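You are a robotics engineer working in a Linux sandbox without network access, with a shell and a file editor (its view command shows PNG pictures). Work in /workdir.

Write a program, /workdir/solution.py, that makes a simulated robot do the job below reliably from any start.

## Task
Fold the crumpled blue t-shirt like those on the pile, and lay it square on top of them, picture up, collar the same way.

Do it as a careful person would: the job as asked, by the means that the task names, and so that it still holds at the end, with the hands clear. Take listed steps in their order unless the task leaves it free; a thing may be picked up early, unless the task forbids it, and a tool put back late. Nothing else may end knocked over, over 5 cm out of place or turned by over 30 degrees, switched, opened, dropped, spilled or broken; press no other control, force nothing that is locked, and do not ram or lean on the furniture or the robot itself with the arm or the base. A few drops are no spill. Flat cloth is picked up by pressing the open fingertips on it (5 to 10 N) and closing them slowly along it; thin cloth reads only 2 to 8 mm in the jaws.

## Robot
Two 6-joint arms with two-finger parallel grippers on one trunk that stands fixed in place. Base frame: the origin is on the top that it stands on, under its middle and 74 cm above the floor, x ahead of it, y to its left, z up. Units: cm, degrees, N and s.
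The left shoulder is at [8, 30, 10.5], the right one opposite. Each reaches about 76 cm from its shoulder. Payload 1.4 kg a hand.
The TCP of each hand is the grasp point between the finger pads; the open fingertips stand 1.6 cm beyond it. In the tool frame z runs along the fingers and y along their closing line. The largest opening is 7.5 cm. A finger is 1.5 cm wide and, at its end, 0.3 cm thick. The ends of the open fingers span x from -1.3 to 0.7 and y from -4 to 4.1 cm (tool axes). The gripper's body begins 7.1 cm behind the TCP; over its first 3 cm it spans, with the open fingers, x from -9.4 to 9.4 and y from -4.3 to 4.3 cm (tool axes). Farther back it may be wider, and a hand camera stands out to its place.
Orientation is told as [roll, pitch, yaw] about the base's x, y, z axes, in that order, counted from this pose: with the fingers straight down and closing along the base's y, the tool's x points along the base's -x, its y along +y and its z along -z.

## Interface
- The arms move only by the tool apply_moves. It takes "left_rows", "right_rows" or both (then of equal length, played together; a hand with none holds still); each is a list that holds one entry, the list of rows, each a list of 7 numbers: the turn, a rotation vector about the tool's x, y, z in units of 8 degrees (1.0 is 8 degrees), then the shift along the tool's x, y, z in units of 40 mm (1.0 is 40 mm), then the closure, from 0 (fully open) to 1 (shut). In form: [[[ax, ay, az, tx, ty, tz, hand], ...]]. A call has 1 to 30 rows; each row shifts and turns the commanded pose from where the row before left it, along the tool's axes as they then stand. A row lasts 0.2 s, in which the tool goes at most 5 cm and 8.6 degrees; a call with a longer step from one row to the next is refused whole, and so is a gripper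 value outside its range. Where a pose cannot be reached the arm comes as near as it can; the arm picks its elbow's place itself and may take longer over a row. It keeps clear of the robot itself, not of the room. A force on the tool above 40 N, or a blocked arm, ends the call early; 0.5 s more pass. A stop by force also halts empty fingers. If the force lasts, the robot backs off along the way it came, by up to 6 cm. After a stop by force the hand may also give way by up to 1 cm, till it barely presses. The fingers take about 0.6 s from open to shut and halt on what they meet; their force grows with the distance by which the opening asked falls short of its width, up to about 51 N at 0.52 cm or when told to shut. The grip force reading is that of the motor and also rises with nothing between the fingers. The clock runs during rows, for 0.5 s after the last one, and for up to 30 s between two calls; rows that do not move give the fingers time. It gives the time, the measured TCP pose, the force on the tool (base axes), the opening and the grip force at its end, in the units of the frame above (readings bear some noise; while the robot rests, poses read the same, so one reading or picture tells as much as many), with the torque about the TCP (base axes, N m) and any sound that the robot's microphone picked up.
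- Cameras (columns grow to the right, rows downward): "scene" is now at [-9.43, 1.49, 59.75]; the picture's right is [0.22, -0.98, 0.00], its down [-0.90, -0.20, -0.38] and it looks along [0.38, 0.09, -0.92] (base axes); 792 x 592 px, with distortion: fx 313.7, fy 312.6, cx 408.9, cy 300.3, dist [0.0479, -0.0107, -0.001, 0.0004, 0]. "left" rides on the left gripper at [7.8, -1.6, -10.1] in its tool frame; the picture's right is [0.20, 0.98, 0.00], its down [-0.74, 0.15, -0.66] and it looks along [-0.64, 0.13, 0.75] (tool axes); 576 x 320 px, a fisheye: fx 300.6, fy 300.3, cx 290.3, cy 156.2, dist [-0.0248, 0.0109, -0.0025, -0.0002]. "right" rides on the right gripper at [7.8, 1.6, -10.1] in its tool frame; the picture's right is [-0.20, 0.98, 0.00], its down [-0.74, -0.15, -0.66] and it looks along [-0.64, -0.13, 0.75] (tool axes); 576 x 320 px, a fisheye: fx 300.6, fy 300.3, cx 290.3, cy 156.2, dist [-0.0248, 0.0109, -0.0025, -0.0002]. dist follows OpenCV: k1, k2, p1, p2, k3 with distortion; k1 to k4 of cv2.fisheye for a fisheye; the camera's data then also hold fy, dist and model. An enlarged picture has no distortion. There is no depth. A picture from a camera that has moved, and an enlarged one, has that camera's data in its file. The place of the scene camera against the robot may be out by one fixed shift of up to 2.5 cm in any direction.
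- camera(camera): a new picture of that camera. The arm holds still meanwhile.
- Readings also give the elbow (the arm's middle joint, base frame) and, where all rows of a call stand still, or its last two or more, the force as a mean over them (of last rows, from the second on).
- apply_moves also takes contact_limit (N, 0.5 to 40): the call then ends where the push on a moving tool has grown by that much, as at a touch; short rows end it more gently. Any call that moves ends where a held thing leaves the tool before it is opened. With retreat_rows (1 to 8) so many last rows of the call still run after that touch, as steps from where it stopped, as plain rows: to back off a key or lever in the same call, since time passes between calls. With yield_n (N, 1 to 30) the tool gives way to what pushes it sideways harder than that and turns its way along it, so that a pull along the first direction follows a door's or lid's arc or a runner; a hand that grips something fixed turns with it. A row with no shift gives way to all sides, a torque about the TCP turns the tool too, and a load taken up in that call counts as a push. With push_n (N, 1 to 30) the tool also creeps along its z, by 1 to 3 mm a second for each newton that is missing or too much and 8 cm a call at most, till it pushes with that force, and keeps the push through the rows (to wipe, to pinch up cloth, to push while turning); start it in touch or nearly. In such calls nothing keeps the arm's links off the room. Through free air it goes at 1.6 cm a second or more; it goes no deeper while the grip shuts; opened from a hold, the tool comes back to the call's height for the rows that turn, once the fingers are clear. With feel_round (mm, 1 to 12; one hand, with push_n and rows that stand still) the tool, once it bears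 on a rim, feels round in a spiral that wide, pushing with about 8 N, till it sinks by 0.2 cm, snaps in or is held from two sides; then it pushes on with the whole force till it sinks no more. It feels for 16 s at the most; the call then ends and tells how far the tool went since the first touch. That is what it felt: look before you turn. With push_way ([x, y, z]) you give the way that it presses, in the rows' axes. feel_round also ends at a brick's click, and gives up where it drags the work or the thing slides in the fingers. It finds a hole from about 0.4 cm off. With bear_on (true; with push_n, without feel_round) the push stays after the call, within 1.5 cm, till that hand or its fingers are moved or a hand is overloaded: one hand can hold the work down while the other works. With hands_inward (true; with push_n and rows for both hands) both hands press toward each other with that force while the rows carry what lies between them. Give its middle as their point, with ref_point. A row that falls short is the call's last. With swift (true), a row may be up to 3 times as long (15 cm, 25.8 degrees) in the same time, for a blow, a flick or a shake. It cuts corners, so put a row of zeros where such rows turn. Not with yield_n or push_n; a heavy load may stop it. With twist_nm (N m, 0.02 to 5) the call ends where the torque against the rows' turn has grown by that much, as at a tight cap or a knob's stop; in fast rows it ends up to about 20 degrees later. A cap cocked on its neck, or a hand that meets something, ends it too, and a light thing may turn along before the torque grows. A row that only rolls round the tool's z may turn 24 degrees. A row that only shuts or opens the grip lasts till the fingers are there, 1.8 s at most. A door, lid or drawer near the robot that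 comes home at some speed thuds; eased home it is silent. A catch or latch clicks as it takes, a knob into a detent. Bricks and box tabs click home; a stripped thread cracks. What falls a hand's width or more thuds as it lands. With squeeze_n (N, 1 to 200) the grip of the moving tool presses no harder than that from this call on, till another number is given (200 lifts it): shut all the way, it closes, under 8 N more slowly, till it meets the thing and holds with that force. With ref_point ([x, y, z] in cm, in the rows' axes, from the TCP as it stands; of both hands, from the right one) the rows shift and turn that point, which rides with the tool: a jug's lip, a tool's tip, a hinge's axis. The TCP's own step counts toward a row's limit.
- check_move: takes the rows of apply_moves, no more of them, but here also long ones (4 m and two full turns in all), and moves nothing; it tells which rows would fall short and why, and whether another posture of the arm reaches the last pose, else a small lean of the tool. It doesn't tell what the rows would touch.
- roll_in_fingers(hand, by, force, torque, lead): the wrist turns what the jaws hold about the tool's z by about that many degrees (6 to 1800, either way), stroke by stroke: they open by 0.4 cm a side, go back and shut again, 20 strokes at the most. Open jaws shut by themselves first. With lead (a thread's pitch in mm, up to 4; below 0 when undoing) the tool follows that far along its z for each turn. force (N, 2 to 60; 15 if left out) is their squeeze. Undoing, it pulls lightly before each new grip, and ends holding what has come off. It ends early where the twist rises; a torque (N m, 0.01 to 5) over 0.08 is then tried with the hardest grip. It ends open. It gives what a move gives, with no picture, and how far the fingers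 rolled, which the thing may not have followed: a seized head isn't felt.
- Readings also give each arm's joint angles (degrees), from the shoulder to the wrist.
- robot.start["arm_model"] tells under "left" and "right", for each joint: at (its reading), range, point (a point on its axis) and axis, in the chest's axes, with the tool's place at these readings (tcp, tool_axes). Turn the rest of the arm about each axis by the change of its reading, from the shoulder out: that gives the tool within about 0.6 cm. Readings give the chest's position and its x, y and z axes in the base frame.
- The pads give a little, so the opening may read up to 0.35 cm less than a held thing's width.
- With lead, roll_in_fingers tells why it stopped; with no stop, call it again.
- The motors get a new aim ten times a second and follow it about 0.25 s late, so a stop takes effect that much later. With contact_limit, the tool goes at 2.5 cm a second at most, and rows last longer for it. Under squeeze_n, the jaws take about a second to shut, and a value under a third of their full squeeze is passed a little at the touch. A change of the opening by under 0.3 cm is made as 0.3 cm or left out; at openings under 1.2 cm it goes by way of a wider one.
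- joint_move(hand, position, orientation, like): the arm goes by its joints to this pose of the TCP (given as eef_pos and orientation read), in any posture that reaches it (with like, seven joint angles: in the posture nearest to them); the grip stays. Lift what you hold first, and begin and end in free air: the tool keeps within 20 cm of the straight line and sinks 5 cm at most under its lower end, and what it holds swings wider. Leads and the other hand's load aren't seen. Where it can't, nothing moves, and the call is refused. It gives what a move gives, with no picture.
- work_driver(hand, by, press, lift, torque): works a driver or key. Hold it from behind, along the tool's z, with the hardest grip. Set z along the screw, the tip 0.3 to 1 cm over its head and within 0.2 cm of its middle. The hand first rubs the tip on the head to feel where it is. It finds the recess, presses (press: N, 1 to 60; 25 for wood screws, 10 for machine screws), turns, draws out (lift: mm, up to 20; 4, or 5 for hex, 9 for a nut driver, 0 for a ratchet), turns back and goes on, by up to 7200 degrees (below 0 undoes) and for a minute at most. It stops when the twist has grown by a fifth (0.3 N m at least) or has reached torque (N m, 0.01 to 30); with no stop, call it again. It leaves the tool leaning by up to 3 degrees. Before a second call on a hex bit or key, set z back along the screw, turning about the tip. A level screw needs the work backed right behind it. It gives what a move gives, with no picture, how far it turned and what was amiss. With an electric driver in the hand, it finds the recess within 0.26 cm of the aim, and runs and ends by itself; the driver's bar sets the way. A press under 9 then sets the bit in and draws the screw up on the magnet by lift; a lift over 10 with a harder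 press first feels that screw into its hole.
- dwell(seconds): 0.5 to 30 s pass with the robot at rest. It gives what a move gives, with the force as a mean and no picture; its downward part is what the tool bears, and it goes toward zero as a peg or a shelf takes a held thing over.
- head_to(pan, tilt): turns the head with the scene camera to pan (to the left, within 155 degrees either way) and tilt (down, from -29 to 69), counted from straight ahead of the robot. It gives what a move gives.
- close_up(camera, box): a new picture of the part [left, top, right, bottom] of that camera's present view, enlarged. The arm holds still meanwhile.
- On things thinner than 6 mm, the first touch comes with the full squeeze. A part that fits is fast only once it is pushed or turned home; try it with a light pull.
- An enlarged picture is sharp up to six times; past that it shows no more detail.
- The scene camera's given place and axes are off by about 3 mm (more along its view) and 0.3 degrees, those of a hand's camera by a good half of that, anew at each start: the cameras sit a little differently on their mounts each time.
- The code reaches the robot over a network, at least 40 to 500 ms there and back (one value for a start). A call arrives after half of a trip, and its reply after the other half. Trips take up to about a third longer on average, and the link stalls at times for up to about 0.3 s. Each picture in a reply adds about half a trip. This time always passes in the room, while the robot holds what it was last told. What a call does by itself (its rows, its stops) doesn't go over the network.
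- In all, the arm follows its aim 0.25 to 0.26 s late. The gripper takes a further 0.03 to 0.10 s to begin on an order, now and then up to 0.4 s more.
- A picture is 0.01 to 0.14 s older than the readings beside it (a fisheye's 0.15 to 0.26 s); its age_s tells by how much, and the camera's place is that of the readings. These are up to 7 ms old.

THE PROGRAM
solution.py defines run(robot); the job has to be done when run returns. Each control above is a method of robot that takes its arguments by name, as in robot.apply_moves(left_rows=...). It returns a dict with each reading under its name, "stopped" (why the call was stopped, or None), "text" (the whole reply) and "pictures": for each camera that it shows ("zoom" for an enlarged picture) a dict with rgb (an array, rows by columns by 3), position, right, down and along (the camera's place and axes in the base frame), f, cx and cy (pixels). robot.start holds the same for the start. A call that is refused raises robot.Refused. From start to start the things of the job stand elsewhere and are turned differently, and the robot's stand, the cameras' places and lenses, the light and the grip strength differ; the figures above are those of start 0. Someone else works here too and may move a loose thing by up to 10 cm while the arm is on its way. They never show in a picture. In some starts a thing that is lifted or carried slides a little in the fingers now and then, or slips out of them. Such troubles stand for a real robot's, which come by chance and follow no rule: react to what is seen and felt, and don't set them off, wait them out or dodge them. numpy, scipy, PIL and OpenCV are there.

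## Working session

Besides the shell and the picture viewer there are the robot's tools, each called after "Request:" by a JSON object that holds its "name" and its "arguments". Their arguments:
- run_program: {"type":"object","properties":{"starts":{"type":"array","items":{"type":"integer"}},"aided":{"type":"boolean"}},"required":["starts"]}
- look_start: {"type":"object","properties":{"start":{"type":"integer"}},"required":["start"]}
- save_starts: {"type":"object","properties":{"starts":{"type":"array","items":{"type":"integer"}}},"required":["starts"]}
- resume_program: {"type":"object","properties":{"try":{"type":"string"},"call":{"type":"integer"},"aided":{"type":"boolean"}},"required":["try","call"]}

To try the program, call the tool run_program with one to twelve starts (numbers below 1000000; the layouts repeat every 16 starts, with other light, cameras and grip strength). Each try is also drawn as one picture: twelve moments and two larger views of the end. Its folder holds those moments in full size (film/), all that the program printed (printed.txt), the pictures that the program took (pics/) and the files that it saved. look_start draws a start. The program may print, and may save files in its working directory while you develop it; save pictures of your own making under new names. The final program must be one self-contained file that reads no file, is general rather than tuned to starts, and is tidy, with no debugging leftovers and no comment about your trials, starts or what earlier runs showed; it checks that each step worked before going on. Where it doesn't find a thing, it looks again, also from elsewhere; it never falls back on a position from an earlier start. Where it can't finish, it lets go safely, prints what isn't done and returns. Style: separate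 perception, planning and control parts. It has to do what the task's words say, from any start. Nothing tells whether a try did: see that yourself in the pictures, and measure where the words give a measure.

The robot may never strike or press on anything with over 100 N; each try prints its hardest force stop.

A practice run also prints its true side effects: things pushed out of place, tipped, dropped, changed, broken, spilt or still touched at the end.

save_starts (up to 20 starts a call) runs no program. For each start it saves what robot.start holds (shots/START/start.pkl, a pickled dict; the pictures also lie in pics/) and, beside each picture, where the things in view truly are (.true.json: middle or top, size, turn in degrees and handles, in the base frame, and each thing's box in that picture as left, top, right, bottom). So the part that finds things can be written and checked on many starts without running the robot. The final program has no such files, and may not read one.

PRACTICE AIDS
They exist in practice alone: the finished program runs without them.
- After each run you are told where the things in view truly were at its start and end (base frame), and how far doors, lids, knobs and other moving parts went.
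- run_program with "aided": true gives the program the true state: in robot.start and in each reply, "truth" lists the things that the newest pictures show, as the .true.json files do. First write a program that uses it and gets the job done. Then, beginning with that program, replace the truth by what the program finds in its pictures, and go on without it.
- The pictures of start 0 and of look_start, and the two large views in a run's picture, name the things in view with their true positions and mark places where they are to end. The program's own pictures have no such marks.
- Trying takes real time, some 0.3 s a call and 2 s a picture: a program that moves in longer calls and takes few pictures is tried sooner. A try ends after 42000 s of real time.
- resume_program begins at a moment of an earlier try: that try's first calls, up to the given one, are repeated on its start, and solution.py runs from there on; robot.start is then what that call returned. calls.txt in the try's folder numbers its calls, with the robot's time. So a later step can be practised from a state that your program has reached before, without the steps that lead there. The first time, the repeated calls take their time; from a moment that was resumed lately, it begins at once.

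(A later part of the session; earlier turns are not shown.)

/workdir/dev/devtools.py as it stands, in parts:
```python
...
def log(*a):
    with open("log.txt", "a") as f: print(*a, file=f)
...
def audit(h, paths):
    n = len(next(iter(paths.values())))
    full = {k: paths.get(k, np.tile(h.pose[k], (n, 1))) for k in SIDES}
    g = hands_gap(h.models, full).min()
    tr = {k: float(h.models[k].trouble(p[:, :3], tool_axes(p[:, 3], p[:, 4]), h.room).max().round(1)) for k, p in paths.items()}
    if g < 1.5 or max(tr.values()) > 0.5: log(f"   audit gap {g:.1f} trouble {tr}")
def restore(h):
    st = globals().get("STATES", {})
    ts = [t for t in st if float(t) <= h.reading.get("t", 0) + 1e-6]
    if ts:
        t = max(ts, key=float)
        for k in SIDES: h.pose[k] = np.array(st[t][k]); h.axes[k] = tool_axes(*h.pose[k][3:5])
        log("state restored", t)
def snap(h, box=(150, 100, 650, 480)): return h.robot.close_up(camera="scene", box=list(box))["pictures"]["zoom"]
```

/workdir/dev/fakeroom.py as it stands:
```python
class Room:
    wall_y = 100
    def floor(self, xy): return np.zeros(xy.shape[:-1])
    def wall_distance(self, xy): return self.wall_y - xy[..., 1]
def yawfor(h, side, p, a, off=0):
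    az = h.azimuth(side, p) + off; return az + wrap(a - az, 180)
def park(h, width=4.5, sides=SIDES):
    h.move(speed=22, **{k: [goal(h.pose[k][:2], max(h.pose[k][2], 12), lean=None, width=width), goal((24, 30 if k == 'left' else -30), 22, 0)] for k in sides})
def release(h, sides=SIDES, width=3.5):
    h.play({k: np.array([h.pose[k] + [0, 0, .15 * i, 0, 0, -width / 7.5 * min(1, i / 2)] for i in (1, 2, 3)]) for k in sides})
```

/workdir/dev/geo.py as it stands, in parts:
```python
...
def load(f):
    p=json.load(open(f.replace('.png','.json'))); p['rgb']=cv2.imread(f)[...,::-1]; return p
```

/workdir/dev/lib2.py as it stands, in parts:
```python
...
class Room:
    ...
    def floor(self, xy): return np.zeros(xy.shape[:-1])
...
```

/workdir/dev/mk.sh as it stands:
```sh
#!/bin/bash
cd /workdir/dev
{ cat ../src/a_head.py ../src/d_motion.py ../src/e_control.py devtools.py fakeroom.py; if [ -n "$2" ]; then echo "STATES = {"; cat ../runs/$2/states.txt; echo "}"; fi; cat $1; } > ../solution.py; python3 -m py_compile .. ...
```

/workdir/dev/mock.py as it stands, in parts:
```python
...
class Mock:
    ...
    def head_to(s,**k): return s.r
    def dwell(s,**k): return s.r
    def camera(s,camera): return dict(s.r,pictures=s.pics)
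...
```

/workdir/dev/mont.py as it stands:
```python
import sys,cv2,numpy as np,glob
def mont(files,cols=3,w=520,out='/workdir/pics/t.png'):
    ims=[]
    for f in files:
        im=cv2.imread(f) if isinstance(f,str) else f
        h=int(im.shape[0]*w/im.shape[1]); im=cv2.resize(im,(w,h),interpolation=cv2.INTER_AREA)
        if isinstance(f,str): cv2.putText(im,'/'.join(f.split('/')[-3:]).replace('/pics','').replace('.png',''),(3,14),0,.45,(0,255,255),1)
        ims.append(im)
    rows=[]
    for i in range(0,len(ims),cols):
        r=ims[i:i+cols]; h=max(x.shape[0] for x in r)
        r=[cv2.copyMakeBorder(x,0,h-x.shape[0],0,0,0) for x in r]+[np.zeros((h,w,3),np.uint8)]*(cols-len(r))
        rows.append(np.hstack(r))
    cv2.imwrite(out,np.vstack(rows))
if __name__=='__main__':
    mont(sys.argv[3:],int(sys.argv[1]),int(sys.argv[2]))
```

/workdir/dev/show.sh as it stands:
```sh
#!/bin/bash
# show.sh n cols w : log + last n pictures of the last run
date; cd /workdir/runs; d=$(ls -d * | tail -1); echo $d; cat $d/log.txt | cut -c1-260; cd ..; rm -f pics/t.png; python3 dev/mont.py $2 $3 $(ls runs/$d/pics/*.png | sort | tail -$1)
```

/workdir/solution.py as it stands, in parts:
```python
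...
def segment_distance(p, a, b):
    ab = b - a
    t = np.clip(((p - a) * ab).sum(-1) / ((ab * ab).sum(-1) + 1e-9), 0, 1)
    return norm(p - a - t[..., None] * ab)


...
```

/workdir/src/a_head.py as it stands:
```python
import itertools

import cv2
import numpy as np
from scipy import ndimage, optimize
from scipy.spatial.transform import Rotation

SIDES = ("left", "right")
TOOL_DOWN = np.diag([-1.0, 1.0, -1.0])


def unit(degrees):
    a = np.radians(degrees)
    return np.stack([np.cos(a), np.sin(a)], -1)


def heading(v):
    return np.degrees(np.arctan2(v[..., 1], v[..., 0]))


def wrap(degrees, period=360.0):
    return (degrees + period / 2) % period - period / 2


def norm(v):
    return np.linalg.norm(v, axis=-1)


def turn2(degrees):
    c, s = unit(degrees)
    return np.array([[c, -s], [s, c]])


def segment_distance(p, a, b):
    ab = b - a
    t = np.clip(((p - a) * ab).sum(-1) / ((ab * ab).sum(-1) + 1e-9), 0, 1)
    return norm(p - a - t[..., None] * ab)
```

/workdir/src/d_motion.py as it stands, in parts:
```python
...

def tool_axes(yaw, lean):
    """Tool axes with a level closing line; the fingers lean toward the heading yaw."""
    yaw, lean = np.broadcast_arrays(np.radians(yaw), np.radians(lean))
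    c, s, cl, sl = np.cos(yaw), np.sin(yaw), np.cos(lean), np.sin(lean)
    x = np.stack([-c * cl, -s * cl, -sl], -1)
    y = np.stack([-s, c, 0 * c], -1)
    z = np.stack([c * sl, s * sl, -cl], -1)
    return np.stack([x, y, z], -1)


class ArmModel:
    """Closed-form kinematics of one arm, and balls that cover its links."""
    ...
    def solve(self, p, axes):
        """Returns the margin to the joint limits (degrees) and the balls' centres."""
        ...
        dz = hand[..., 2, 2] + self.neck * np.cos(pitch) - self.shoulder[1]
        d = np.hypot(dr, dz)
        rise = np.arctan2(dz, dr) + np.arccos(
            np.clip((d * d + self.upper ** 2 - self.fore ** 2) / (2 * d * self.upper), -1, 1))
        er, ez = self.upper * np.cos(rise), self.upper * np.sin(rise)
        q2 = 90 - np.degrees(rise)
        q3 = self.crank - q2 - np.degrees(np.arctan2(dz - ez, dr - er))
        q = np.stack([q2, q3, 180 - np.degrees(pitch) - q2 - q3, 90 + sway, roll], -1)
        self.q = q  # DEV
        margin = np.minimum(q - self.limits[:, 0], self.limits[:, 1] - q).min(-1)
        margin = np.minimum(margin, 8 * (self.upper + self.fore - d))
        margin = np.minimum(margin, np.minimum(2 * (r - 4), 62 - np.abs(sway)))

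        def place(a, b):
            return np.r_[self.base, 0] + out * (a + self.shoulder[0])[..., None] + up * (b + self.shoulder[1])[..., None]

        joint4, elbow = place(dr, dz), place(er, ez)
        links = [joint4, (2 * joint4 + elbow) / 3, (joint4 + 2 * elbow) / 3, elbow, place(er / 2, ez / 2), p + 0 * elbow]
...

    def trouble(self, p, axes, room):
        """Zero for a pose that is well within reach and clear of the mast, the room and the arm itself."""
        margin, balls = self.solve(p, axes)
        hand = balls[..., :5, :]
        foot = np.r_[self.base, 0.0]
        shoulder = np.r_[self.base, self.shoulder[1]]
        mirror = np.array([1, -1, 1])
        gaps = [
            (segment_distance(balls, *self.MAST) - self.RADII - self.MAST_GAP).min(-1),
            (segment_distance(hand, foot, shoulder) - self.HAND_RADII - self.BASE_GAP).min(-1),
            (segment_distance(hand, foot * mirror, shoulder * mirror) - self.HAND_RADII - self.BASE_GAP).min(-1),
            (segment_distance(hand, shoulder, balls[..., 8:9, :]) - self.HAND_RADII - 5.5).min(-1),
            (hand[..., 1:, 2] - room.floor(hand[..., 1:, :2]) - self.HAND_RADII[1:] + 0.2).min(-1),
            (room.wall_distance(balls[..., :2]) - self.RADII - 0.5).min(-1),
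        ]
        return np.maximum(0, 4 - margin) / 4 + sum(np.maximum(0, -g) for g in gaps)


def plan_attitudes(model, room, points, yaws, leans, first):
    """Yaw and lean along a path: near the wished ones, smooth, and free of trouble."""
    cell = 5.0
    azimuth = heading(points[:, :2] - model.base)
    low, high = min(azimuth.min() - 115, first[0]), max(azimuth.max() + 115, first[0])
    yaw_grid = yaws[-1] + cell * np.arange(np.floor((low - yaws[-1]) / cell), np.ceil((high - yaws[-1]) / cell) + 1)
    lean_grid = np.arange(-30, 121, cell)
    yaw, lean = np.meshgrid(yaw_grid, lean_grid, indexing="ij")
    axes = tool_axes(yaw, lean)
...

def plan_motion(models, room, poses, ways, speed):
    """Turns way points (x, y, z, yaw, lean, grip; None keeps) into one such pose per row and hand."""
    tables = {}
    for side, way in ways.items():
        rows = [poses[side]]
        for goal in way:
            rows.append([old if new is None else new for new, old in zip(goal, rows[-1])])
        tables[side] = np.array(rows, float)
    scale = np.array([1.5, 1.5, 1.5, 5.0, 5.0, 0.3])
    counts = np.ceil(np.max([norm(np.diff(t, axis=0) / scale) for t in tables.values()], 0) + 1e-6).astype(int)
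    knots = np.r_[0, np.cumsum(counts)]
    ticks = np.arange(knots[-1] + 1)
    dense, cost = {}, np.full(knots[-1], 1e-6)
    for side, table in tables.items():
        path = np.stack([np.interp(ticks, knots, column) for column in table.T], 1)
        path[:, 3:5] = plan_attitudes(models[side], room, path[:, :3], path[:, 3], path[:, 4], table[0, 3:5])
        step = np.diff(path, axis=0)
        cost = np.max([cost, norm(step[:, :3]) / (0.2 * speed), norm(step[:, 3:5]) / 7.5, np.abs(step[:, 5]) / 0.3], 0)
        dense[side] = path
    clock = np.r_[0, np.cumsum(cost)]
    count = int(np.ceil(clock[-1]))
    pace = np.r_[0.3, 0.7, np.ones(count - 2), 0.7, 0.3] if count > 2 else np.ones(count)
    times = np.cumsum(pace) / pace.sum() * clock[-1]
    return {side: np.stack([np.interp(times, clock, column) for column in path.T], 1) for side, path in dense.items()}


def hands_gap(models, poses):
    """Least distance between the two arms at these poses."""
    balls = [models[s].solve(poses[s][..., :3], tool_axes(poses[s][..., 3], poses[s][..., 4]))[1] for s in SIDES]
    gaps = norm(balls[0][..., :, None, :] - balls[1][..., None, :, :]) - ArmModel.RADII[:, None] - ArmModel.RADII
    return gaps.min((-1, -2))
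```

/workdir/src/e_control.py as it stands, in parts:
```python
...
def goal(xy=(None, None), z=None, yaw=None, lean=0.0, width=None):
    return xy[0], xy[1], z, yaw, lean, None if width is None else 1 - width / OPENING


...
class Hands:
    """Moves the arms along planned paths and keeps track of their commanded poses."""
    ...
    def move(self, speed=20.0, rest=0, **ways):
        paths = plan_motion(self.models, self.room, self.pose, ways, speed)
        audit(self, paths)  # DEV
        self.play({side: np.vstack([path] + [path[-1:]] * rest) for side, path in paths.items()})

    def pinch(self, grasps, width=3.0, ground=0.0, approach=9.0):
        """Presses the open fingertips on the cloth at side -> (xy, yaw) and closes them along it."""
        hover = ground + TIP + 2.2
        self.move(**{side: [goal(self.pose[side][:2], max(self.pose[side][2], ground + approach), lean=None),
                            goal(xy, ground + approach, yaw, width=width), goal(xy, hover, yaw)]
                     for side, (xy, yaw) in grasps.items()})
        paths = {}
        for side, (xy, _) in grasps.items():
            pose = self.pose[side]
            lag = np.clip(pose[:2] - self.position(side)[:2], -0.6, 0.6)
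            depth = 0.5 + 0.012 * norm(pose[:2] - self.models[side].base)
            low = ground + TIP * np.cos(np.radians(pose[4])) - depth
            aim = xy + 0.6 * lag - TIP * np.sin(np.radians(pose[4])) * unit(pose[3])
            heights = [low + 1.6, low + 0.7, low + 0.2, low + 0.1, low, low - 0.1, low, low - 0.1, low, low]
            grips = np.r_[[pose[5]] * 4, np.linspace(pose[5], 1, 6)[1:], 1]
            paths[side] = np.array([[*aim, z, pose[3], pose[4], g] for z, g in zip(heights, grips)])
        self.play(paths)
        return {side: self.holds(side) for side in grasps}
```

```bash
cd /workdir; python3 - <<'E'
s=open('src/d_motion.py').read()
s=s.replace('''    def trouble(self, p, axes, room):
        """Zero for a pose that is well within reach and clear of the mast, the room and the arm itself."""
        margin, balls = self.solve(p, axes)
''','''    def trouble(self, p, axes, room):
        """Zero for a pose that is well within reach and clear of the mast, the room and the arm itself."""
        return self.judge(*self.solve(p, axes), room)

    def judge(self, margin, balls, room):
''')
i=s.index("def plan_attitudes"); j=s.index("def plan_motion")
s=s[:i]+'''def arms_gap(balls, others):
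    """Least distance between two arms that are given as balls."""
    square = (balls ** 2).sum(-1)[..., :, None] + (others ** 2).sum(-1)[..., None, :] - 2 * balls @ others.swapaxes(-1, -2)
    return (np.sqrt(np.maximum(square, 0)) - ArmModel.RADII[:, None] - ArmModel.RADII).min((-1, -2))


class AttitudeSearch:
    """Yaw and lean along one hand's path: near the wished ones, smooth, and free of trouble."""

    CELL = 6.0
    STEPS = np.array(list(itertools.product(range(-2, 3), repeat=2)))

    def __init__(self, model, room, path):
        points, yaws, leans, self.first = path[:, :3], path[:, 3], path[:, 4], path[0, 3:5].copy()
        azimuth = heading(points[:, :2] - model.base)
        low, high = min(azimuth.min() - 115, yaws[0]), max(azimuth.max() + 115, yaws[0])
        turns = np.arange(np.floor((low - yaws[-1]) / self.CELL), np.ceil((high - yaws[-1]) / self.CELL) + 1)
        tilts = np.arange(np.ceil((-36 - leans[-1]) / self.CELL), np.ceil((110 - leans[-1]) / self.CELL))
        self.yaw, self.lean = np.meshgrid(yaws[-1] + self.CELL * turns, leans[-1] + self.CELL * tilts, indexing="ij")
        margin, balls = model.solve(points[:, None, None], tool_axes(self.yaw, self.lean))
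        self.usable = margin > np.minimum(margin.max((1, 2), keepdims=True), 0) - 4
        self.balls = balls[self.usable]
        self.cost = 3000 - 75 * margin
        self.cost[self.usable] = 300 * model.judge(margin[self.usable], self.balls, room)
        weight = np.r_[np.ones(len(points) - 1), 8][:, None, None]
        self.cost += weight * (((self.yaw - yaws[:, None, None]) / 12) ** 2 + np.abs(self.lean - leans[:, None, None]) / 8)

    def best(self, others=None):
        cost = self.cost.copy()
        if others is not None:
            cost[self.usable] += 60 * np.maximum(0, ARMS_GAP - arms_gap(self.balls, others[np.nonzero(self.usable)[0]]))
        total = 50 * ((self.yaw - self.first[0]) ** 2 + (self.lean - self.first[1]) ** 2) / self.CELL ** 2
        rows, columns = total.shape
        choices = []
        for layer in cost[1:]:
            padded = np.pad(total, 2, constant_values=1e12)
            options = np.stack([padded[2 + a:2 + a + rows, 2 + b:2 + b + columns] + 0.8 * (a * a + b * b) for a, b in self.STEPS])
            choices.append(options.argmin(0))
            total = options.min(0) + layer
        at = np.array(np.unravel_index(total.argmin(), total.shape))
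        path = []
        for choice in choices[::-1]:
            path.append((self.yaw[tuple(at)], self.lean[tuple(at)]))
            at = at + self.STEPS[choice[tuple(at)]]
        path = np.array([self.first] + path[::-1])
        smooth = ndimage.uniform_filter1d(path, 3, axis=0, mode="nearest")
        smooth[[0, -1]] = path[[0, -1]]
        return smooth


'''+s[j:]
old=s[s.index("    dense, cost = {}"):s.index("    clock = np.r_[0, np.cumsum(cost)]")]
new='''    dense = {side: np.stack([np.interp(ticks, knots, column) for column in table.T], 1) for side, table in tables.items()}
    searches = {side: AttitudeSearch(models[side], room, path) for side, path in dense.items()}
    for side, search in searches.items():
        dense[side][:, 3:5] = search.best()

    def balls_of(side):
        path = dense.get(side, np.tile(poses[side], (len(ticks), 1)))
        return models[side].solve(path[:, :3], tool_axes(path[:, 3], path[:, 4]))[1]

    for side in list(searches) * len(searches):
        if arms_gap(balls_of("left"), balls_of("right")).min() < ARMS_GAP - 0.3:
            dense[side][:, 3:5] = searches[side].best(balls_of(OTHER[side]))
    steps = np.abs(np.diff(list(dense.values()), axis=1))
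    cost = np.max([norm(steps[..., :3]) / (0.2 * speed), norm(steps[..., 3:5]) / 7.5, steps[..., 5] / 0.3], (0, 1)) + 1e-6
'''
s=s.replace(old,new)
s=s.replace("scale = np.array([1.5, 1.5, 1.5, 5.0, 5.0, 0.3])","scale = np.array([2.0, 2.0, 2.0, 7.0, 7.0, 0.3])")
i=s.index("def hands_gap")
s=s[:i]+'''def hands_gap(models, poses):
    """Least distance between the two arms at these poses."""
    return arms_gap(*(models[s].solve(poses[s][..., :3], tool_axes(poses[s][..., 3], poses[s][..., 4]))[1] for s in SIDES))


'''
s=s.replace("def tool_axes(","ARMS_GAP = 6.0\n\n\ndef tool_axes(",1)
s=s.replace("        self.q = q  # DEV\n","")
open('src/d_motion.py','w').write(s)
s=open('src/a_head.py').read()
s=s.replace('TOOL_DOWN =','OTHER = {"left": "right", "right": "left"}\nTOOL_DOWN =')
open('src/a_head.py','w').write(s)
s=open('src/e_control.py').read()
s=s.replace('''goal(xy, ground + approach, yaw, width=width), goal(xy, hover, yaw)]
                     for side, (xy, yaw) in grasps.items()})''','''goal(xy, ground + approach, *attitude, width=width), goal(xy, hover, *attitude)]
                     for side, (xy, *attitude) in grasps.items()})''').replace("for side, (xy, _) in grasps.items():","for side, (xy, *_) in grasps.items():")
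open('src/e_control.py','w').write(s)
s=open('dev/devtools.py').read()
s=s.replace("if g < 1.5 or","if g < 5 or")
open('dev/devtools.py','w').write(s)
E
cat > dev/e12.py <<'E'
def run(robot):
    h = Hands(robot,Room()); restore(h)
    log(h.pinch({'right':(np.array([14.3,0.6]),-24.,30.),'left':(np.array([29.2,0.0]),16.,-20.)},width=3.5,ground=0.3))
    c=np.array([53.3,32.3]); U=unit(46); V=unit(136); half=7.6
    def both(pts,**kw):
        h.move(left=[goal(np.array(p)+half*unit(a),z,a,-10) for p,z,a in pts], right=[goal(np.array(p)-half*unit(a),z,a,30) for p,z,a in pts],**kw)
    both([((22,0.3),14,0),((27,2),27,10)],speed=12,rest=2); snap(h)
    both([((38,16),30,40),(c+13*V,30,46)],speed=15,rest=4); snap(h)
    both([(c+12.5*V,27,46),(c-6*V,9.5,46),(c-10.5*V,6.8,46)],speed=10); snap(h)
E
bash dev/mk.sh e12.py 016_start8; time python3 dev/mock.py 8 123.2 | grep -v TEXT
```

```text
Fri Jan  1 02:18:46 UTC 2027
state restored 122.8
[run>pinch>move] t=126.8 w=0 | l [29.2  0.   4.1] e[0. 0. 0.] y16 l-20 F-0.3 w3.5 | r [14.3  0.6  4.1] e[ 0.  0. -0.] y-24 l30 F-0.6 w3.5 
[run>pinch] t=129.6 w=0 | l [29.7  0.2  0.8] e[0. 0. 0.] y16 l-20 F-0.3 w0.3 | r [13.6  0.9  0.8] e[ 0.  0. -0.] y-24 l30 F-0.6 w0.3 
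{'right': np.True_, 'left': np.True_}
   audit gap 3.9 trouble {'left': 0.0, 'right': 0.0}
[run>both>move] t=135.0 w=0 | l [34.5  3.3 27. ] e[0. 0. 0.] y-38 l32 F-0.3 w0.3 | r [19.5  0.7 27. ] e[0. 0. 0.] y16 l42 F-0.6 w0.3 
[run>both>move] t=140.4 w=1 | l [49.2 46.8 30. ] e[ 0. -0.  0.] y4 l50 F-0.3 w0.3 | r [38.7 35.9 30. ] e[0. 0. 0.] y52 l102 F-0.6 w0.3 
[run>both>move] t=145.4 w=1 | l [66.1 30.5  6.8] e[ 0. -0. -0.] y4 l38 F-0.3 w0.3 | r [55.6 19.5  6.8] e[ 0.  0. -0.] y46 l60 F-0.6 w0.3 
real	0m1.350s
user	0m1.243s
sys	0m0.206s
```

Request:
{"name": "resume_program", "arguments": {"try": "016_start8", "call": 43, "aided": true}}

```text
start 8: the program crashed; ended at 127 s after 1 calls; force stops 0; side effects: none; picture: runs/017_start8/film.png
truly, at the start (base frame, cm): blue t-shirt middle [32.6, 6.7, 2.4], its own corners (two of the hem, then the upper outer ends) [[31.2, 4.1, 0.1], [33.6, 4.9, 0.1], [34.2, 11.9, 0.1], [37.5, 0.1, 0.7]], the middle of its top edge [28.2, 10.8, 1.0], 23% lying open; folded blue t-shirt middle [53.3, 32.3, 3.1], turned 46.0 degrees; folded blue t-shirt middle [54.0, 32.8, 1.0], turned 44.0 degrees
truly, at the end (base frame, cm): blue t-shirt middle [21.8, 2.0, 0.9], its own corners (two of the hem, then the upper outer ends) [[14.8, -21.2, 0.2], [27.0, -18.0, 0.1], [28.4, 14.8, 0.1], [26.6, 9.7, 0.8]], the middle of its top edge [23.2, 21.2, 0.2], 50% lying open; folded blue t-shirt middle [53.3, 32.3, 3.1], turned 46.0 degrees; folded blue t-shirt middle [54.0, 32.8, 1.0], turned 44.0 degrees
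Traceback (most recent call last):
  File "solution.py", line 376, in run
    log(h.pinch({'right':(np.array([14.3,0.6]),-24.,30.),'left':(np.array([29.2,0.0]),16.,-20.)},width=3.5,ground=0.3))
        ~~~~~~~^^^^^^^^^^^^^^^^^^^^^^^^^^^^^^^^^^^^^^^^^^^^^^^^^^^^^^^^^^^^^^^^^^^^^^^^^^^^^^^^^^^^^^^^^^^^^^^^^^^^^^^
  File "solution.py", line 300, in pinch
    self.move(**{side: [goal(self.pose[side][:2], max(self.pose[side][2], ground + approach), lean=None),
    ~~~~~~~~~^^^^^^^^^^^^^^^^^^^^^^^^^^^^^^^^^^^^^^^^^^^^^^^^^^^^^^^^^^^^^^^^^^^^^^^^^^^^^^^^^^^^^^^^^^^^
  File "solution.py", line 295, in move
    self.play({side: np.vstack([path] + [path[-1:]] * rest) for side, path in paths.items()})
    ~~~~~~~~~^^^^^^^^^^^^^^^^^^^^^^^^^^^^^^^^^^^^^^^^^^^^^^^^^^^^^^^^^^^^^^^^^^^^^^^^^^^^^^^^
  File "solution.py", line 290, in play
    raise Interrupted(self.reading["stopped"] or "out of reach")
<run_path>.Interrupted: out of reach
```

```bash
cd /workdir; bash dev/show.sh 3 3 600; tail -1 runs/017*/calls.txt
```

```text
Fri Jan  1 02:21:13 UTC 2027
017_start8
state restored 122.8
[run>pinch>move] t=126.5 w=111 | l [28.1  5.6 10.4] e[-1.1  5.6  6.3] y16 l-20 F-1.0 w3.54 | r [15.3 -5.2 10.8] e[ 1.  -5.8  6.7] y-24 l30 F-1.7 w3.83 
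      H[[14.8,-21.2,0.2],[27.0,-18.0,0.1]] S[[28.4,14.8,0.1],[26.6,9.7,0.8]] N[23.2,21.2,0.2] open 0.5 top 3.6
   TEXT ["right hand out of reach, approached as far as the arm can: row 10 (row 10: the arm would meet the robot's body; short by 0.5 cm and 1.0 degrees)"]
44 126.5 s apply_moves
```

View /workdir/pics/t.png

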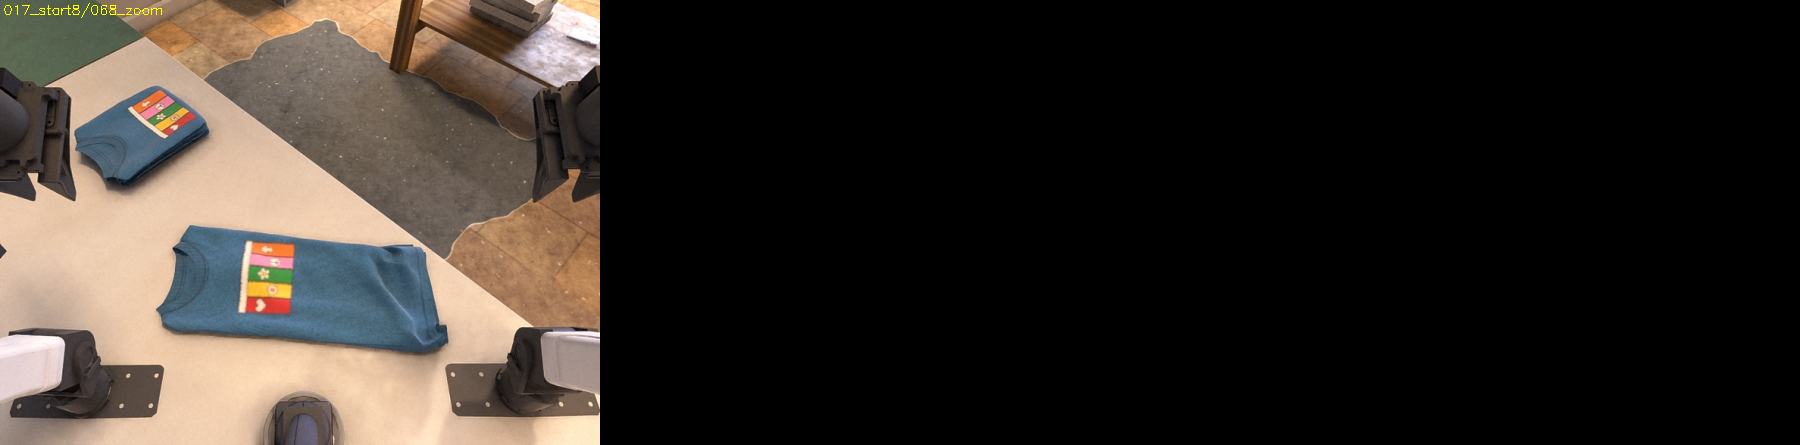

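```bash
cd /workdir; cat > dev/e11.py <<'E'
import json
def run(robot):
    h = Hands(robot,Room())
    h.move(left=[goal((40,36),20,10)], right=[goal((40,-30),20,0)])
    rng=np.random.default_rng(1)
    def rows_of(side, path):
        p, old = h.pose[side][:3], h.axes[side]; rows=[]
        for q in path:
            ax = tool_axes(q[3], q[4])
            rows.append([float(v) for v in (*Rotation.from_matrix(old.T@ax).as_rotvec(degrees=True)/8, *(old.T@(np.array(q[:3])-p)/4), 1)])
            p, old = np.array(q[:3]), ax
        return [rows]
    def check(paths):
        try: return robot.check_move(**{k+'_rows':rows_of(k,p) for k,p in paths.items()})['text']
        except robot.Refused as e: return 'REFUSED '+str(e)
    def balls(k,P): return h.models[k].solve(P[...,:3],tool_axes(P[...,3],P[...,4]))
    def rand(k,xy,z):
        az=h.azimuth(k,xy); return np.array([*xy,z,az+rng.uniform(-110,110),rng.uniform(-25,90)])
    out=[]
    def tr(k,P): return h.models[k].trouble(P[...,:3],tool_axes(P[...,3],P[...,4]),Room())
    for kind,count in (('mast',260),('base',140),('other',330)):
        n=0
        while n<count:
            z=rng.choice([2,2,5,10,15,20,25,30,38,45])
            if kind=='mast': q=rand('right',np.array([rng.uniform(-4,10),rng.uniform(-10,10)]),z); d=unit(rng.uniform(-70,30))
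            elif kind=='base': d=unit(rng.uniform(-20,70)); q=rand('right',h.models['right'].base+9*d,z)
            else:
                L=rand('left',np.array([rng.uniform(14,55),rng.uniform(-15,35)]),z)
                if tr('left',L)>0: continue
                d=unit(rng.uniform(-190,0)); q=rand('right',L[:2]+3*d,z)
            P=np.array([q+np.r_[d*s,0,0,0] for s in np.arange(27)[::-1]*0.8])
            m,b=balls('right',P)
            if tr('right',P[0])>0 or m[:18].min()<3: continue
            P=P[:int(np.argmax(np.r_[m,0]<2))]
            pre=np.array([[(P[0,0]+40)/2+3,(P[0,1]-30)/2-3,max(z,18),P[0,3]/2,max(P[0,4],25)],P[0]+[2,-2,0,0,0]])
            paths={'right':np.vstack([pre,P])}
            if kind=='other':
                g=arms_gap(b[:len(P)],balls('left',L)[1])
                if g[0]<8 or g.min()>0 or tr('right',P).max()>0: continue
                paths['right']=np.vstack([[40,-30,20,0,20],pre,P])
                paths['left']=np.vstack([(L+h.pose['left'][:5])/2+[0,0,3,0,10]]+[L]*(len(P)+2))
            elif tr('right',P).max()<2: continue
            out.append((kind,{k:v.tolist() for k,v in paths.items()},check(paths))); n+=1
    json.dump(out,open('survey.json','w'))
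    print(len(out)); print(out[5][2]); print(out[-1][2])
E
bash dev/mk.sh e11.py; sed -i 's/    def dwell/    def check_move(s,**k): return dict(s.r,text="every row is in reach")\n    def dwell/' dev/mock.py; time python3 dev/mock.py 8 | grep -v TEXT
```

```text
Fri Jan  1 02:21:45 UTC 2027
[run>move] t=2.0 w=0 | l [40. 36. 20.] e[0. 0. 0.] y10 l18 F-0.3 w7.5 | r [ 40. -30.  20.] e[0. 0. 0.] y0 l18 F-0.6 w7.5 
730
every row is in reach
every row is in reach
real	0m8.995s
user	0m8.820s
sys	0m0.143s
```

Request:
{"name": "run_program", "arguments": {"starts": [8], "aided": true}}

```text
start 8: the program ran to its end; ended at 272 s after 731 calls; force stops 0; side effects: none; picture: runs/018_start8/film.png
truly, at the start (base frame, cm): blue t-shirt middle [32.6, 6.7, 2.4], its own corners (two of the hem, then the upper outer ends) [[31.2, 4.1, 0.1], [33.6, 4.9, 0.1], [34.2, 11.9, 0.1], [37.5, 0.1, 0.7]], the middle of its top edge [28.2, 10.8, 1.0], 23% lying open; folded blue t-shirt middle [53.3, 32.3, 3.1], turned 46.0 degrees; folded blue t-shirt middle [54.0, 32.8, 1.0], turned 44.0 degrees
truly, at the end (base frame, cm): blue t-shirt middle [32.6, 6.7, 2.4], its own corners (two of the hem, then the upper outer ends) [[31.2, 4.1, 0.1], [33.6, 4.9, 0.1], [34.2, 11.9, 0.1], [37.5, 0.1, 0.7]], the middle of its top edge [28.2, 10.8, 1.0], 23% lying open; folded blue t-shirt middle [53.3, 32.3, 3.1], turned 46.0 degrees; folded blue t-shirt middle [54.0, 32.8, 1.0], turned 44.0 degrees
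730
right hand would fall short: row 19, 20, 21, 22, 23, 24, 25, 26, 27, 28, 29 (row 19: the arm would meet the robot's body; short by 0.6 cm and 0.0 degrees; another posture of the arm reaches the last pose)
right hand would fall short: row 23, 24, 25, 26, 27 (row 23: the arm would meet the other arm; short by 0.4 cm and 0.0 degrees; another posture of the arm reaches the last pose)
```

```bash
cd /workdir; cat > dev/fitcol.py <<'E'
import runpy,pickle,numpy as np,json,re,collections
g=runpy.run_path('/workdir/solution.py'); globals().update(g)
s=pickle.load(open('/workdir/shots/8/start.pkl','rb'))
M={k:ArmModel(s,k) for k in SIDES}
S=json.load(open('/workdir/runs/018_start8/survey.json'))
D=collections.defaultdict(list); cnt=collections.Counter()
for kind,paths,text in S:
    m=re.search(r'(\w+) hand would fall short[^(]*\(row (\d+): ([^;]*);(?: short by ([\d.]+))?',text)
    P=np.array(paths['right']); first=3 if kind=='other' else 2
    if not m: cnt[kind,'free']+=1; D[kind+'free'].append((P[-1],np.array(paths.get('left',[[40,36,20,10,18]]))[-1])); continue
    i=int(m.group(2))-1; cnt[kind,m.group(3),'early' if i<=first else '']+=1
    if i<=first or 'meet' not in m.group(3): continue
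    if (kind=='other')!=('other' in m.group(3)): continue
    d=P[i]-P[i-1]; q=P[i]-d*min(1,float(m.group(4))/0.8)
    D[kind].append((q,np.array(paths.get('left',[[40,36,20,10,18]]))[-1]))
if __name__=='__main__':
    for k,v in cnt.items(): print(k,v)
    for kind in ('mast','base','other'):
        R=np.array([x[0] for x in D[kind]]); L=np.array([x[1] for x in D[kind]])
        b=M['right'].solve(R[:,:3],tool_axes(R[:,3],R[:,4]))[1]; bl=M['left'].solve(L[:,:3],tool_axes(L[:,3],L[:,4]))[1]
        if kind=='mast':
            d=segment_distance(b,*ArmModel.MAST)-ArmModel.RADII; j=d.argmin(1)
            for k in range(11):
                o=np.argsort(b[j==k,k,2])
                if len(o): print(k,' '.join(f"{z:.0f}:{x:.1f}" for z,x in zip(b[j==k,k,2][o],d[j==k,k][o])))
        if kind=='other':
            G=norm(b[:,:,None]-bl[:,None])-ArmModel.RADII[:,None]-ArmModel.RADII
            T=collections.defaultdict(list)
            for x in G: T[tuple(sorted(map(int,np.unravel_index(x.argmin(),x.shape))))].append(round(float(x.min()),1))
            for k in sorted(T): print(k,np.percentile(T[k],[0,25,50,75,100]).round(1),len(T[k]))
E
cd /tmp; python3 /workdir/dev/fitcol.py
```

```text
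(no output)
```

```bash
cd /workdir; sed -i "s/g=runpy.run_path('\/workdir\/solution.py'); globals().update(g)/g=runpy.run_path('\/workdir\/solution.py'); globals().update({k:v for k,v in g.items() if k[:2]!='__'})/" dev/fitcol.py; cd /tmp; python3 /workdir/dev/fitcol.py
```

```text
('mast', "the arm would meet the robot's body", '') 228
('mast', "the arm would meet the robot's body", 'early') 11
('mast', 'free') 17
('mast', 'joint 4 at its end (1 is at the shoulder)', 'early') 4
('base', "the arm would meet the robot's body", '') 133
('base', 'free') 6
('base', "the arm would meet the robot's body", 'early') 1
('other', 'the arm would meet the other arm', '') 231
('other', 'free') 84
('other', 'joint 4 at its end (1 is at the shoulder)', 'early') 2
('other', "the arm would meet the robot's body", 'early') 12
('other', 'joint 6 at its end (1 is at the shoulder)', 'early') 1
0 6:9.1 6:9.2 6:9.4 7:9.3 8:9.1 20:6.6 29:6.3
1 9:9.1 10:8.1 10:6.3 10:7.3 10:5.6 10:7.7 10:7.1 11:5.9 11:6.0 11:8.6 11:8.2 11:5.7 11:7.7 11:8.8 11:8.9 12:6.9 12:7.8 12:8.1 12:7.6 12:8.2 12:5.8 12:8.5 12:8.6 12:7.8 12:9.0 12:7.8 12:8.6 12:5.8 12:6.0 12:8.5 12:9.1 12:12.9 12:8.2 12:8.3 12:5.9 12:5.3 12:8.6 12:7.3 12:6.6 12:8.1 12:8.3 12:8.3 12:8.5 12:7.9 12:7.1 12:8.6 13:8.7 13:6.0 14:7.8 14:8.5 14:3.6 14:8.1 14:7.5 15:5.3 15:7.3 15:7.9 15:8.1 15:7.8 15:8.5 15:4.6 15:7.4 15:5.5 15:7.8 15:6.9 15:7.7 15:8.6 15:8.3 15:7.7 15:8.4 15:6.6 15:7.8 15:6.4 15:7.8 17:5.9 18:6.1 18:6.7 19:7.3 19:7.4 19:5.9 19:7.1 20:3.9 20:8.6 20:6.5 20:5.9 20:4.8 20:7.1 20:5.8 20:7.9 20:7.6 20:7.7 20:4.8 22:6.8 23:5.8 23:3.8 23:4.9 23:6.3 24:6.1 24:5.8 24:5.2 24:6.8 25:7.2 25:4.0 25:6.1 25:5.4 25:6.4 25:6.8 25:6.7 25:5.5 25:6.8 29:5.8 38:5.6 40:5.0
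2 16:5.8 18:5.3 27:3.3 29:6.2 35:2.4 35:2.7
3 2:7.2 3:4.7 3:6.3 4:6.5 4:7.1 4:5.8 4:5.9 4:4.9 5:6.6 5:6.9 6:6.1 6:5.8 6:5.7 6:6.5 6:5.5 6:6.6 7:5.0 7:5.8 8:5.3 8:2.9 8:5.9 8:4.2 8:5.0 9:4.7 9:4.3 9:0.5 9:6.3 10:4.1 10:5.8 10:4.4 10:7.2 10:3.7 11:4.5 11:4.5 11:5.9 11:5.6 11:3.6 11:7.4 11:7.6 11:3.6 11:3.1 12:4.6 12:4.5 12:6.1 12:5.7 12:6.5 13:3.9 13:4.4 13:4.4 13:6.1 13:3.7 13:3.6 13:8.4 14:4.7 14:4.5 14:4.5 14:3.6 14:3.9 14:9.3 14:3.6 15:4.0 15:3.9 16:4.5 16:7.1 17:7.5 17:4.1 17:4.1 17:5.0 17:4.6 18:1.7 18:3.9 19:5.2 19:3.7 19:4.0 20:4.5 21:3.7 21:3.5 21:3.2 22:4.3 22:3.8 23:2.8 23:4.8 23:3.7 24:3.6 26:4.1 26:3.6 27:1.7 27:1.8 29:1.0
4 18:2.1
6 28:1.6 29:3.5
7 27:7.3
10 2:4.9 2:9.0 2:9.4 2:8.5 2:8.1 5:14.6 5:8.1 5:9.7 10:8.9 10:6.8
(0, 1) [1.4 1.4 1.4 1.4 1.4] 1
(0, 3) [-2.3 -1.9 -0.3  1.2  6. ] 7
(1, 1) [-5.2 -0.8  0.8  2.5  8.1] 157
(1, 2) [-0.1  1.7  2.5  4.8  8.5] 14
(1, 3) [-5.3 -2.4 -1.2  2.2  8.2] 30
(1, 4) [-3.5 -2.1 -1.1  0.3  0.6] 6
(2, 2) [4.2 4.8 5.5 6.2 6.9] 4
(2, 3) [2.5 2.8 3.2 3.5 3.8] 2
(3, 3) [3.1 3.2 3.4 3.6 3.7] 2
(3, 4) [-1.9 -1.4 -1.  -0.5 -0.1] 2
(5, 5) [0.7 1.4 2.2 3.  3.7] 2
(5, 6) [-1.1 -1.1 -1.1 -0.8 -0.1] 4
```

```bash
cd /workdir; cat > dev/fitcol2.py <<'E'
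import sys; sys.path.insert(0,'/workdir/dev')
from fitcol import *
from scipy.optimize import least_squares
A={}
for kind,v in D.items():
    R=np.array([x[0] for x in v]); L=np.array([x[1] for x in v])
    A[kind]=[(P[:,:3],tool_axes(P[:,3],P[:,4]),M[k].solve(P[:,:3],tool_axes(P[:,3],P[:,4]))[1][:,5:10]) for k,P in (('right',R),('left',L))]
N=int(sys.argv[1]); rng=np.random.default_rng(int(sys.argv[2]))
H0=np.array([[0,0,-1,1.5],[-2,0,-5,3],[-4.4,3,-9,3.5],[-4.4,-3,-9,3.5],[-4.4,0,-16,4],[7.8,1.6,-10.1,2.5],[2,1,-11,2],[-4.4,0,-12,4],[-7,0,-9,3]])[:N]
x0=np.r_[H0.ravel(),[4.5,4,4,5,4], [0,0,8,6, -2,10,-16,58,4], [8,7,5,5]]
def un(x): return x[:4*N].reshape(N,4),x[4*N:4*N+5],x[4*N+5:4*N+14],x[4*N+14:]
def balls(a,H,lr,sg):
    p,ax,l=a
    return np.concatenate([p[:,None]+np.einsum('nij,kj->nki',ax,H[:,:3]*[1,sg,1]),l],1),np.r_[H[:,3],lr]
def sm(d,k): 
    d=d.reshape(len(d),-1); m=d.min(1); return m-np.log(np.exp(-k*(d-m[:,None])).sum(1))/k
def dist(x,kind,k):
    H,lr,ma,ba=un(x); b,r=balls(A[kind][0],H,lr,1)
    if kind.startswith('other'):
        c,_=balls(A[kind][1],H,lr,-1); return sm(norm(b[:,:,None]-c[:,None])-r[:,None]-r,k)
    d1=segment_distance(b,np.array([ma[0],0,0]),np.array([ma[1],0,ma[2]]))-ma[3]-r
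    d2=segment_distance(b,np.array([ma[4],0,ma[5]]),np.array([ma[6],0,ma[7]]))-ma[8]-r
    d3=segment_distance(b[:,:N],np.array([6,-30,0.]),np.array([6,-30,ba[2]]))-ba[0]-r[:N]
    out=np.r_[6,-30,0]+np.c_[unit(heading(b[:,N+3,:2]-[6,-30]))*0,np.zeros(len(b))]
    d4=segment_distance(b[:,:N],np.array([6,-30,10.5]),b[:,N+3:N+4])-ba[3]-r[:N]
    return sm(np.c_[d1,d2,d3,d4],k)
def res(x,k):
    o=[dist(x,kd,k) for kd in ('mast','base','other')]+[np.minimum(0,dist(x,kd+'free',k)) for kd in ('mast','base','other')]
    return np.concatenate(o+[0.12*(x-x0)])
x=x0+rng.normal(0,.5,len(x0))
for k in (1,2,5,12): x=least_squares(res,x,args=(k,),loss='soft_l1',f_scale=.7,max_nfev=25).x
np.set_printoptions(precision=1,suppress=True)
for v in un(x): print(v)
for kd in ('mast','base','other'): print(kd,np.percentile(dist(x,kd,50),[0,2,10,50,90,98,100]))
E
cd /tmp; (python3 /workdir/dev/fitcol2.py 7 0 > o1 &  python3 /workdir/dev/fitcol2.py 9 1 > o2; wait); cat o1 o2
```

```text
[[ -0.1   3.7   0.4   1.1]
 [ -0.9  -5.2  -6.6   1.6]
 [ -8.4   5.7  -7.9   1.5]
 [ -7.8  -6.7  -6.6   1.5]
 [ -5.8  -1.2 -17.5   5.7]
 [  8.2   2.2 -11.4   1.4]
 [ -1.9   7.1  -8.7   1.2]]
[5.  2.4 4.  5.  4. ]
[  0.2  -0.8   3.8   5.8   2.    8.  -18.   57.2   1.5]
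[4.3 7.  4.9 6.6]
mast [-1.7 -1.1 -0.6  0.   0.7  1.8  3.6]
base [-2.1 -1.8 -0.8  0.   0.8  2.4  5.2]
other [-2.5 -1.5 -0.9  0.   1.4  3.   4. ]
[[  0.    3.8   0.5   1.1]
 [ -0.8  -5.2  -5.8   1.6]
 [ -2.2   7.4  -7.5   1. ]
 [ -8.6  -8.3  -5.6   1.5]
 [ -5.7  -1.5 -17.1   5.5]
 [  8.8   2.1 -10.8   1.3]
 [ -0.8   6.3 -13.5   0.5]
 [  0.1   3.9  -8.9   0.7]
 [ -8.2   5.   -6.7   1.7]]
[4.6 2.6 4.  5.  4. ]
[ -0.1  -0.7   2.7   6.    1.3   7.7 -19.1  56.8   1.9]
[ 6.5  7.  10.4  5.7]
mast [-1.8 -1.1 -0.6 -0.   0.6  2.2  2.9]
base [-2.8 -2.  -1.1  0.   0.9  2.5  5.2]
other [-2.4 -1.5 -0.8  0.1  1.2  2.4  4.4]
```

```bash
cd /workdir; python3 - <<'E'
s=open('dev/fitcol2.py').read()
s=s.replace("N=int(sys.argv[1])","K=8; N=12")
s=s.replace(s[s.index("H0=np"):s.index("x0=np")],"H0=np.array([[0,3.8,0.4,1.1],[-1,6,-6.6,1.5],[-8.3,6,-7,1.6],[-3,5,-11,1.6],[-5,0,-17,5],[8.5,2.1,-10.8,1.4],[3,1,-11.5,1],[-4.4,0,-9,4]])\n")
s=s.replace("def un(x): return x[:4*N].reshape(N,4),x[4*N:4*N+5],x[4*N+5:4*N+14],x[4*N+14:]","def un(x):\n    H=x[:4*K].reshape(K,4); return np.vstack([H,H[:4]*[1,-1,1,1]]),x[4*K:4*K+5],x[4*K+5:4*K+14],x[4*K+14:]")
s=s.replace("[0,0,8,6, -2,10,-16,58,4], [8,7,5,5]","[0,0,3,6, 1.5,8,-18,57,2], [6,7,8,5.5]")
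open('dev/fitcol3.py','w').write(s)
E
cd /tmp; (python3 /workdir/dev/fitcol3.py 7 0 > o1 &  python3 /workdir/dev/fitcol3.py 9 1 > o2; wait); cat o1 o2
```

```text
[[  0.3   4.3   1.8   0.6]
 [ -0.6   6.5  -6.5   1.1]
 [ -8.7   5.2  -6.2   1.4]
 [ -4.2   7.8 -11.7   1. ]
 [ -5.6  -0.9 -18.8   5.6]
 [  8.5   2.3 -11.7   1.6]
 [  3.8   0.7 -13.5   1.1]
 [ -7.7  -1.3  -3.6   0.7]
 [  0.3  -4.3   1.8   0.6]
 [ -0.6  -6.5  -6.5   1.1]
 [ -8.7  -5.2  -6.2   1.4]
 [ -4.2  -7.8 -11.7   1. ]]
[4.3 3.  4.  5.  8.4]
[ -0.4  -1.6   3.2   6.    1.6   6.9 -19.1  56.5   1.8]
[3.8 7.  8.  6.2]
mast [-1.4 -0.9 -0.5  0.   0.7  1.4  3.4]
base [-2.7 -1.1 -0.6 -0.   0.8  2.8  5.1]
other [-2.2 -1.3 -0.8  0.1  1.1  2.4  4.4]
[[  0.3   4.3   1.8   0.6]
 [ -0.6   6.5  -6.5   1.1]
 [ -8.7   5.2  -6.2   1.4]
 [ -4.2   7.8 -11.7   1. ]
 [ -5.6  -0.9 -18.8   5.6]
 [  8.5   2.3 -11.7   1.6]
 [  3.8   0.7 -13.5   1.1]
 [ -7.7  -1.3  -3.6   0.7]
 [  0.3  -4.3   1.8   0.6]
 [ -0.6  -6.5  -6.5   1.1]
 [ -8.7  -5.2  -6.2   1.4]
 [ -4.2  -7.8 -11.7   1. ]]
[4.3 3.  4.  5.  8.4]
[ -0.4  -1.6   3.2   6.    1.6   7.  -19.1  56.5   1.8]
[3.8 7.  8.  6.2]
mast [-1.4 -0.9 -0.5  0.   0.7  1.4  3.4]
base [-2.7 -1.1 -0.6 -0.   0.8  2.8  5.1]
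other [-2.2 -1.3 -0.8  0.1  1.1  2.4  4.4]
```

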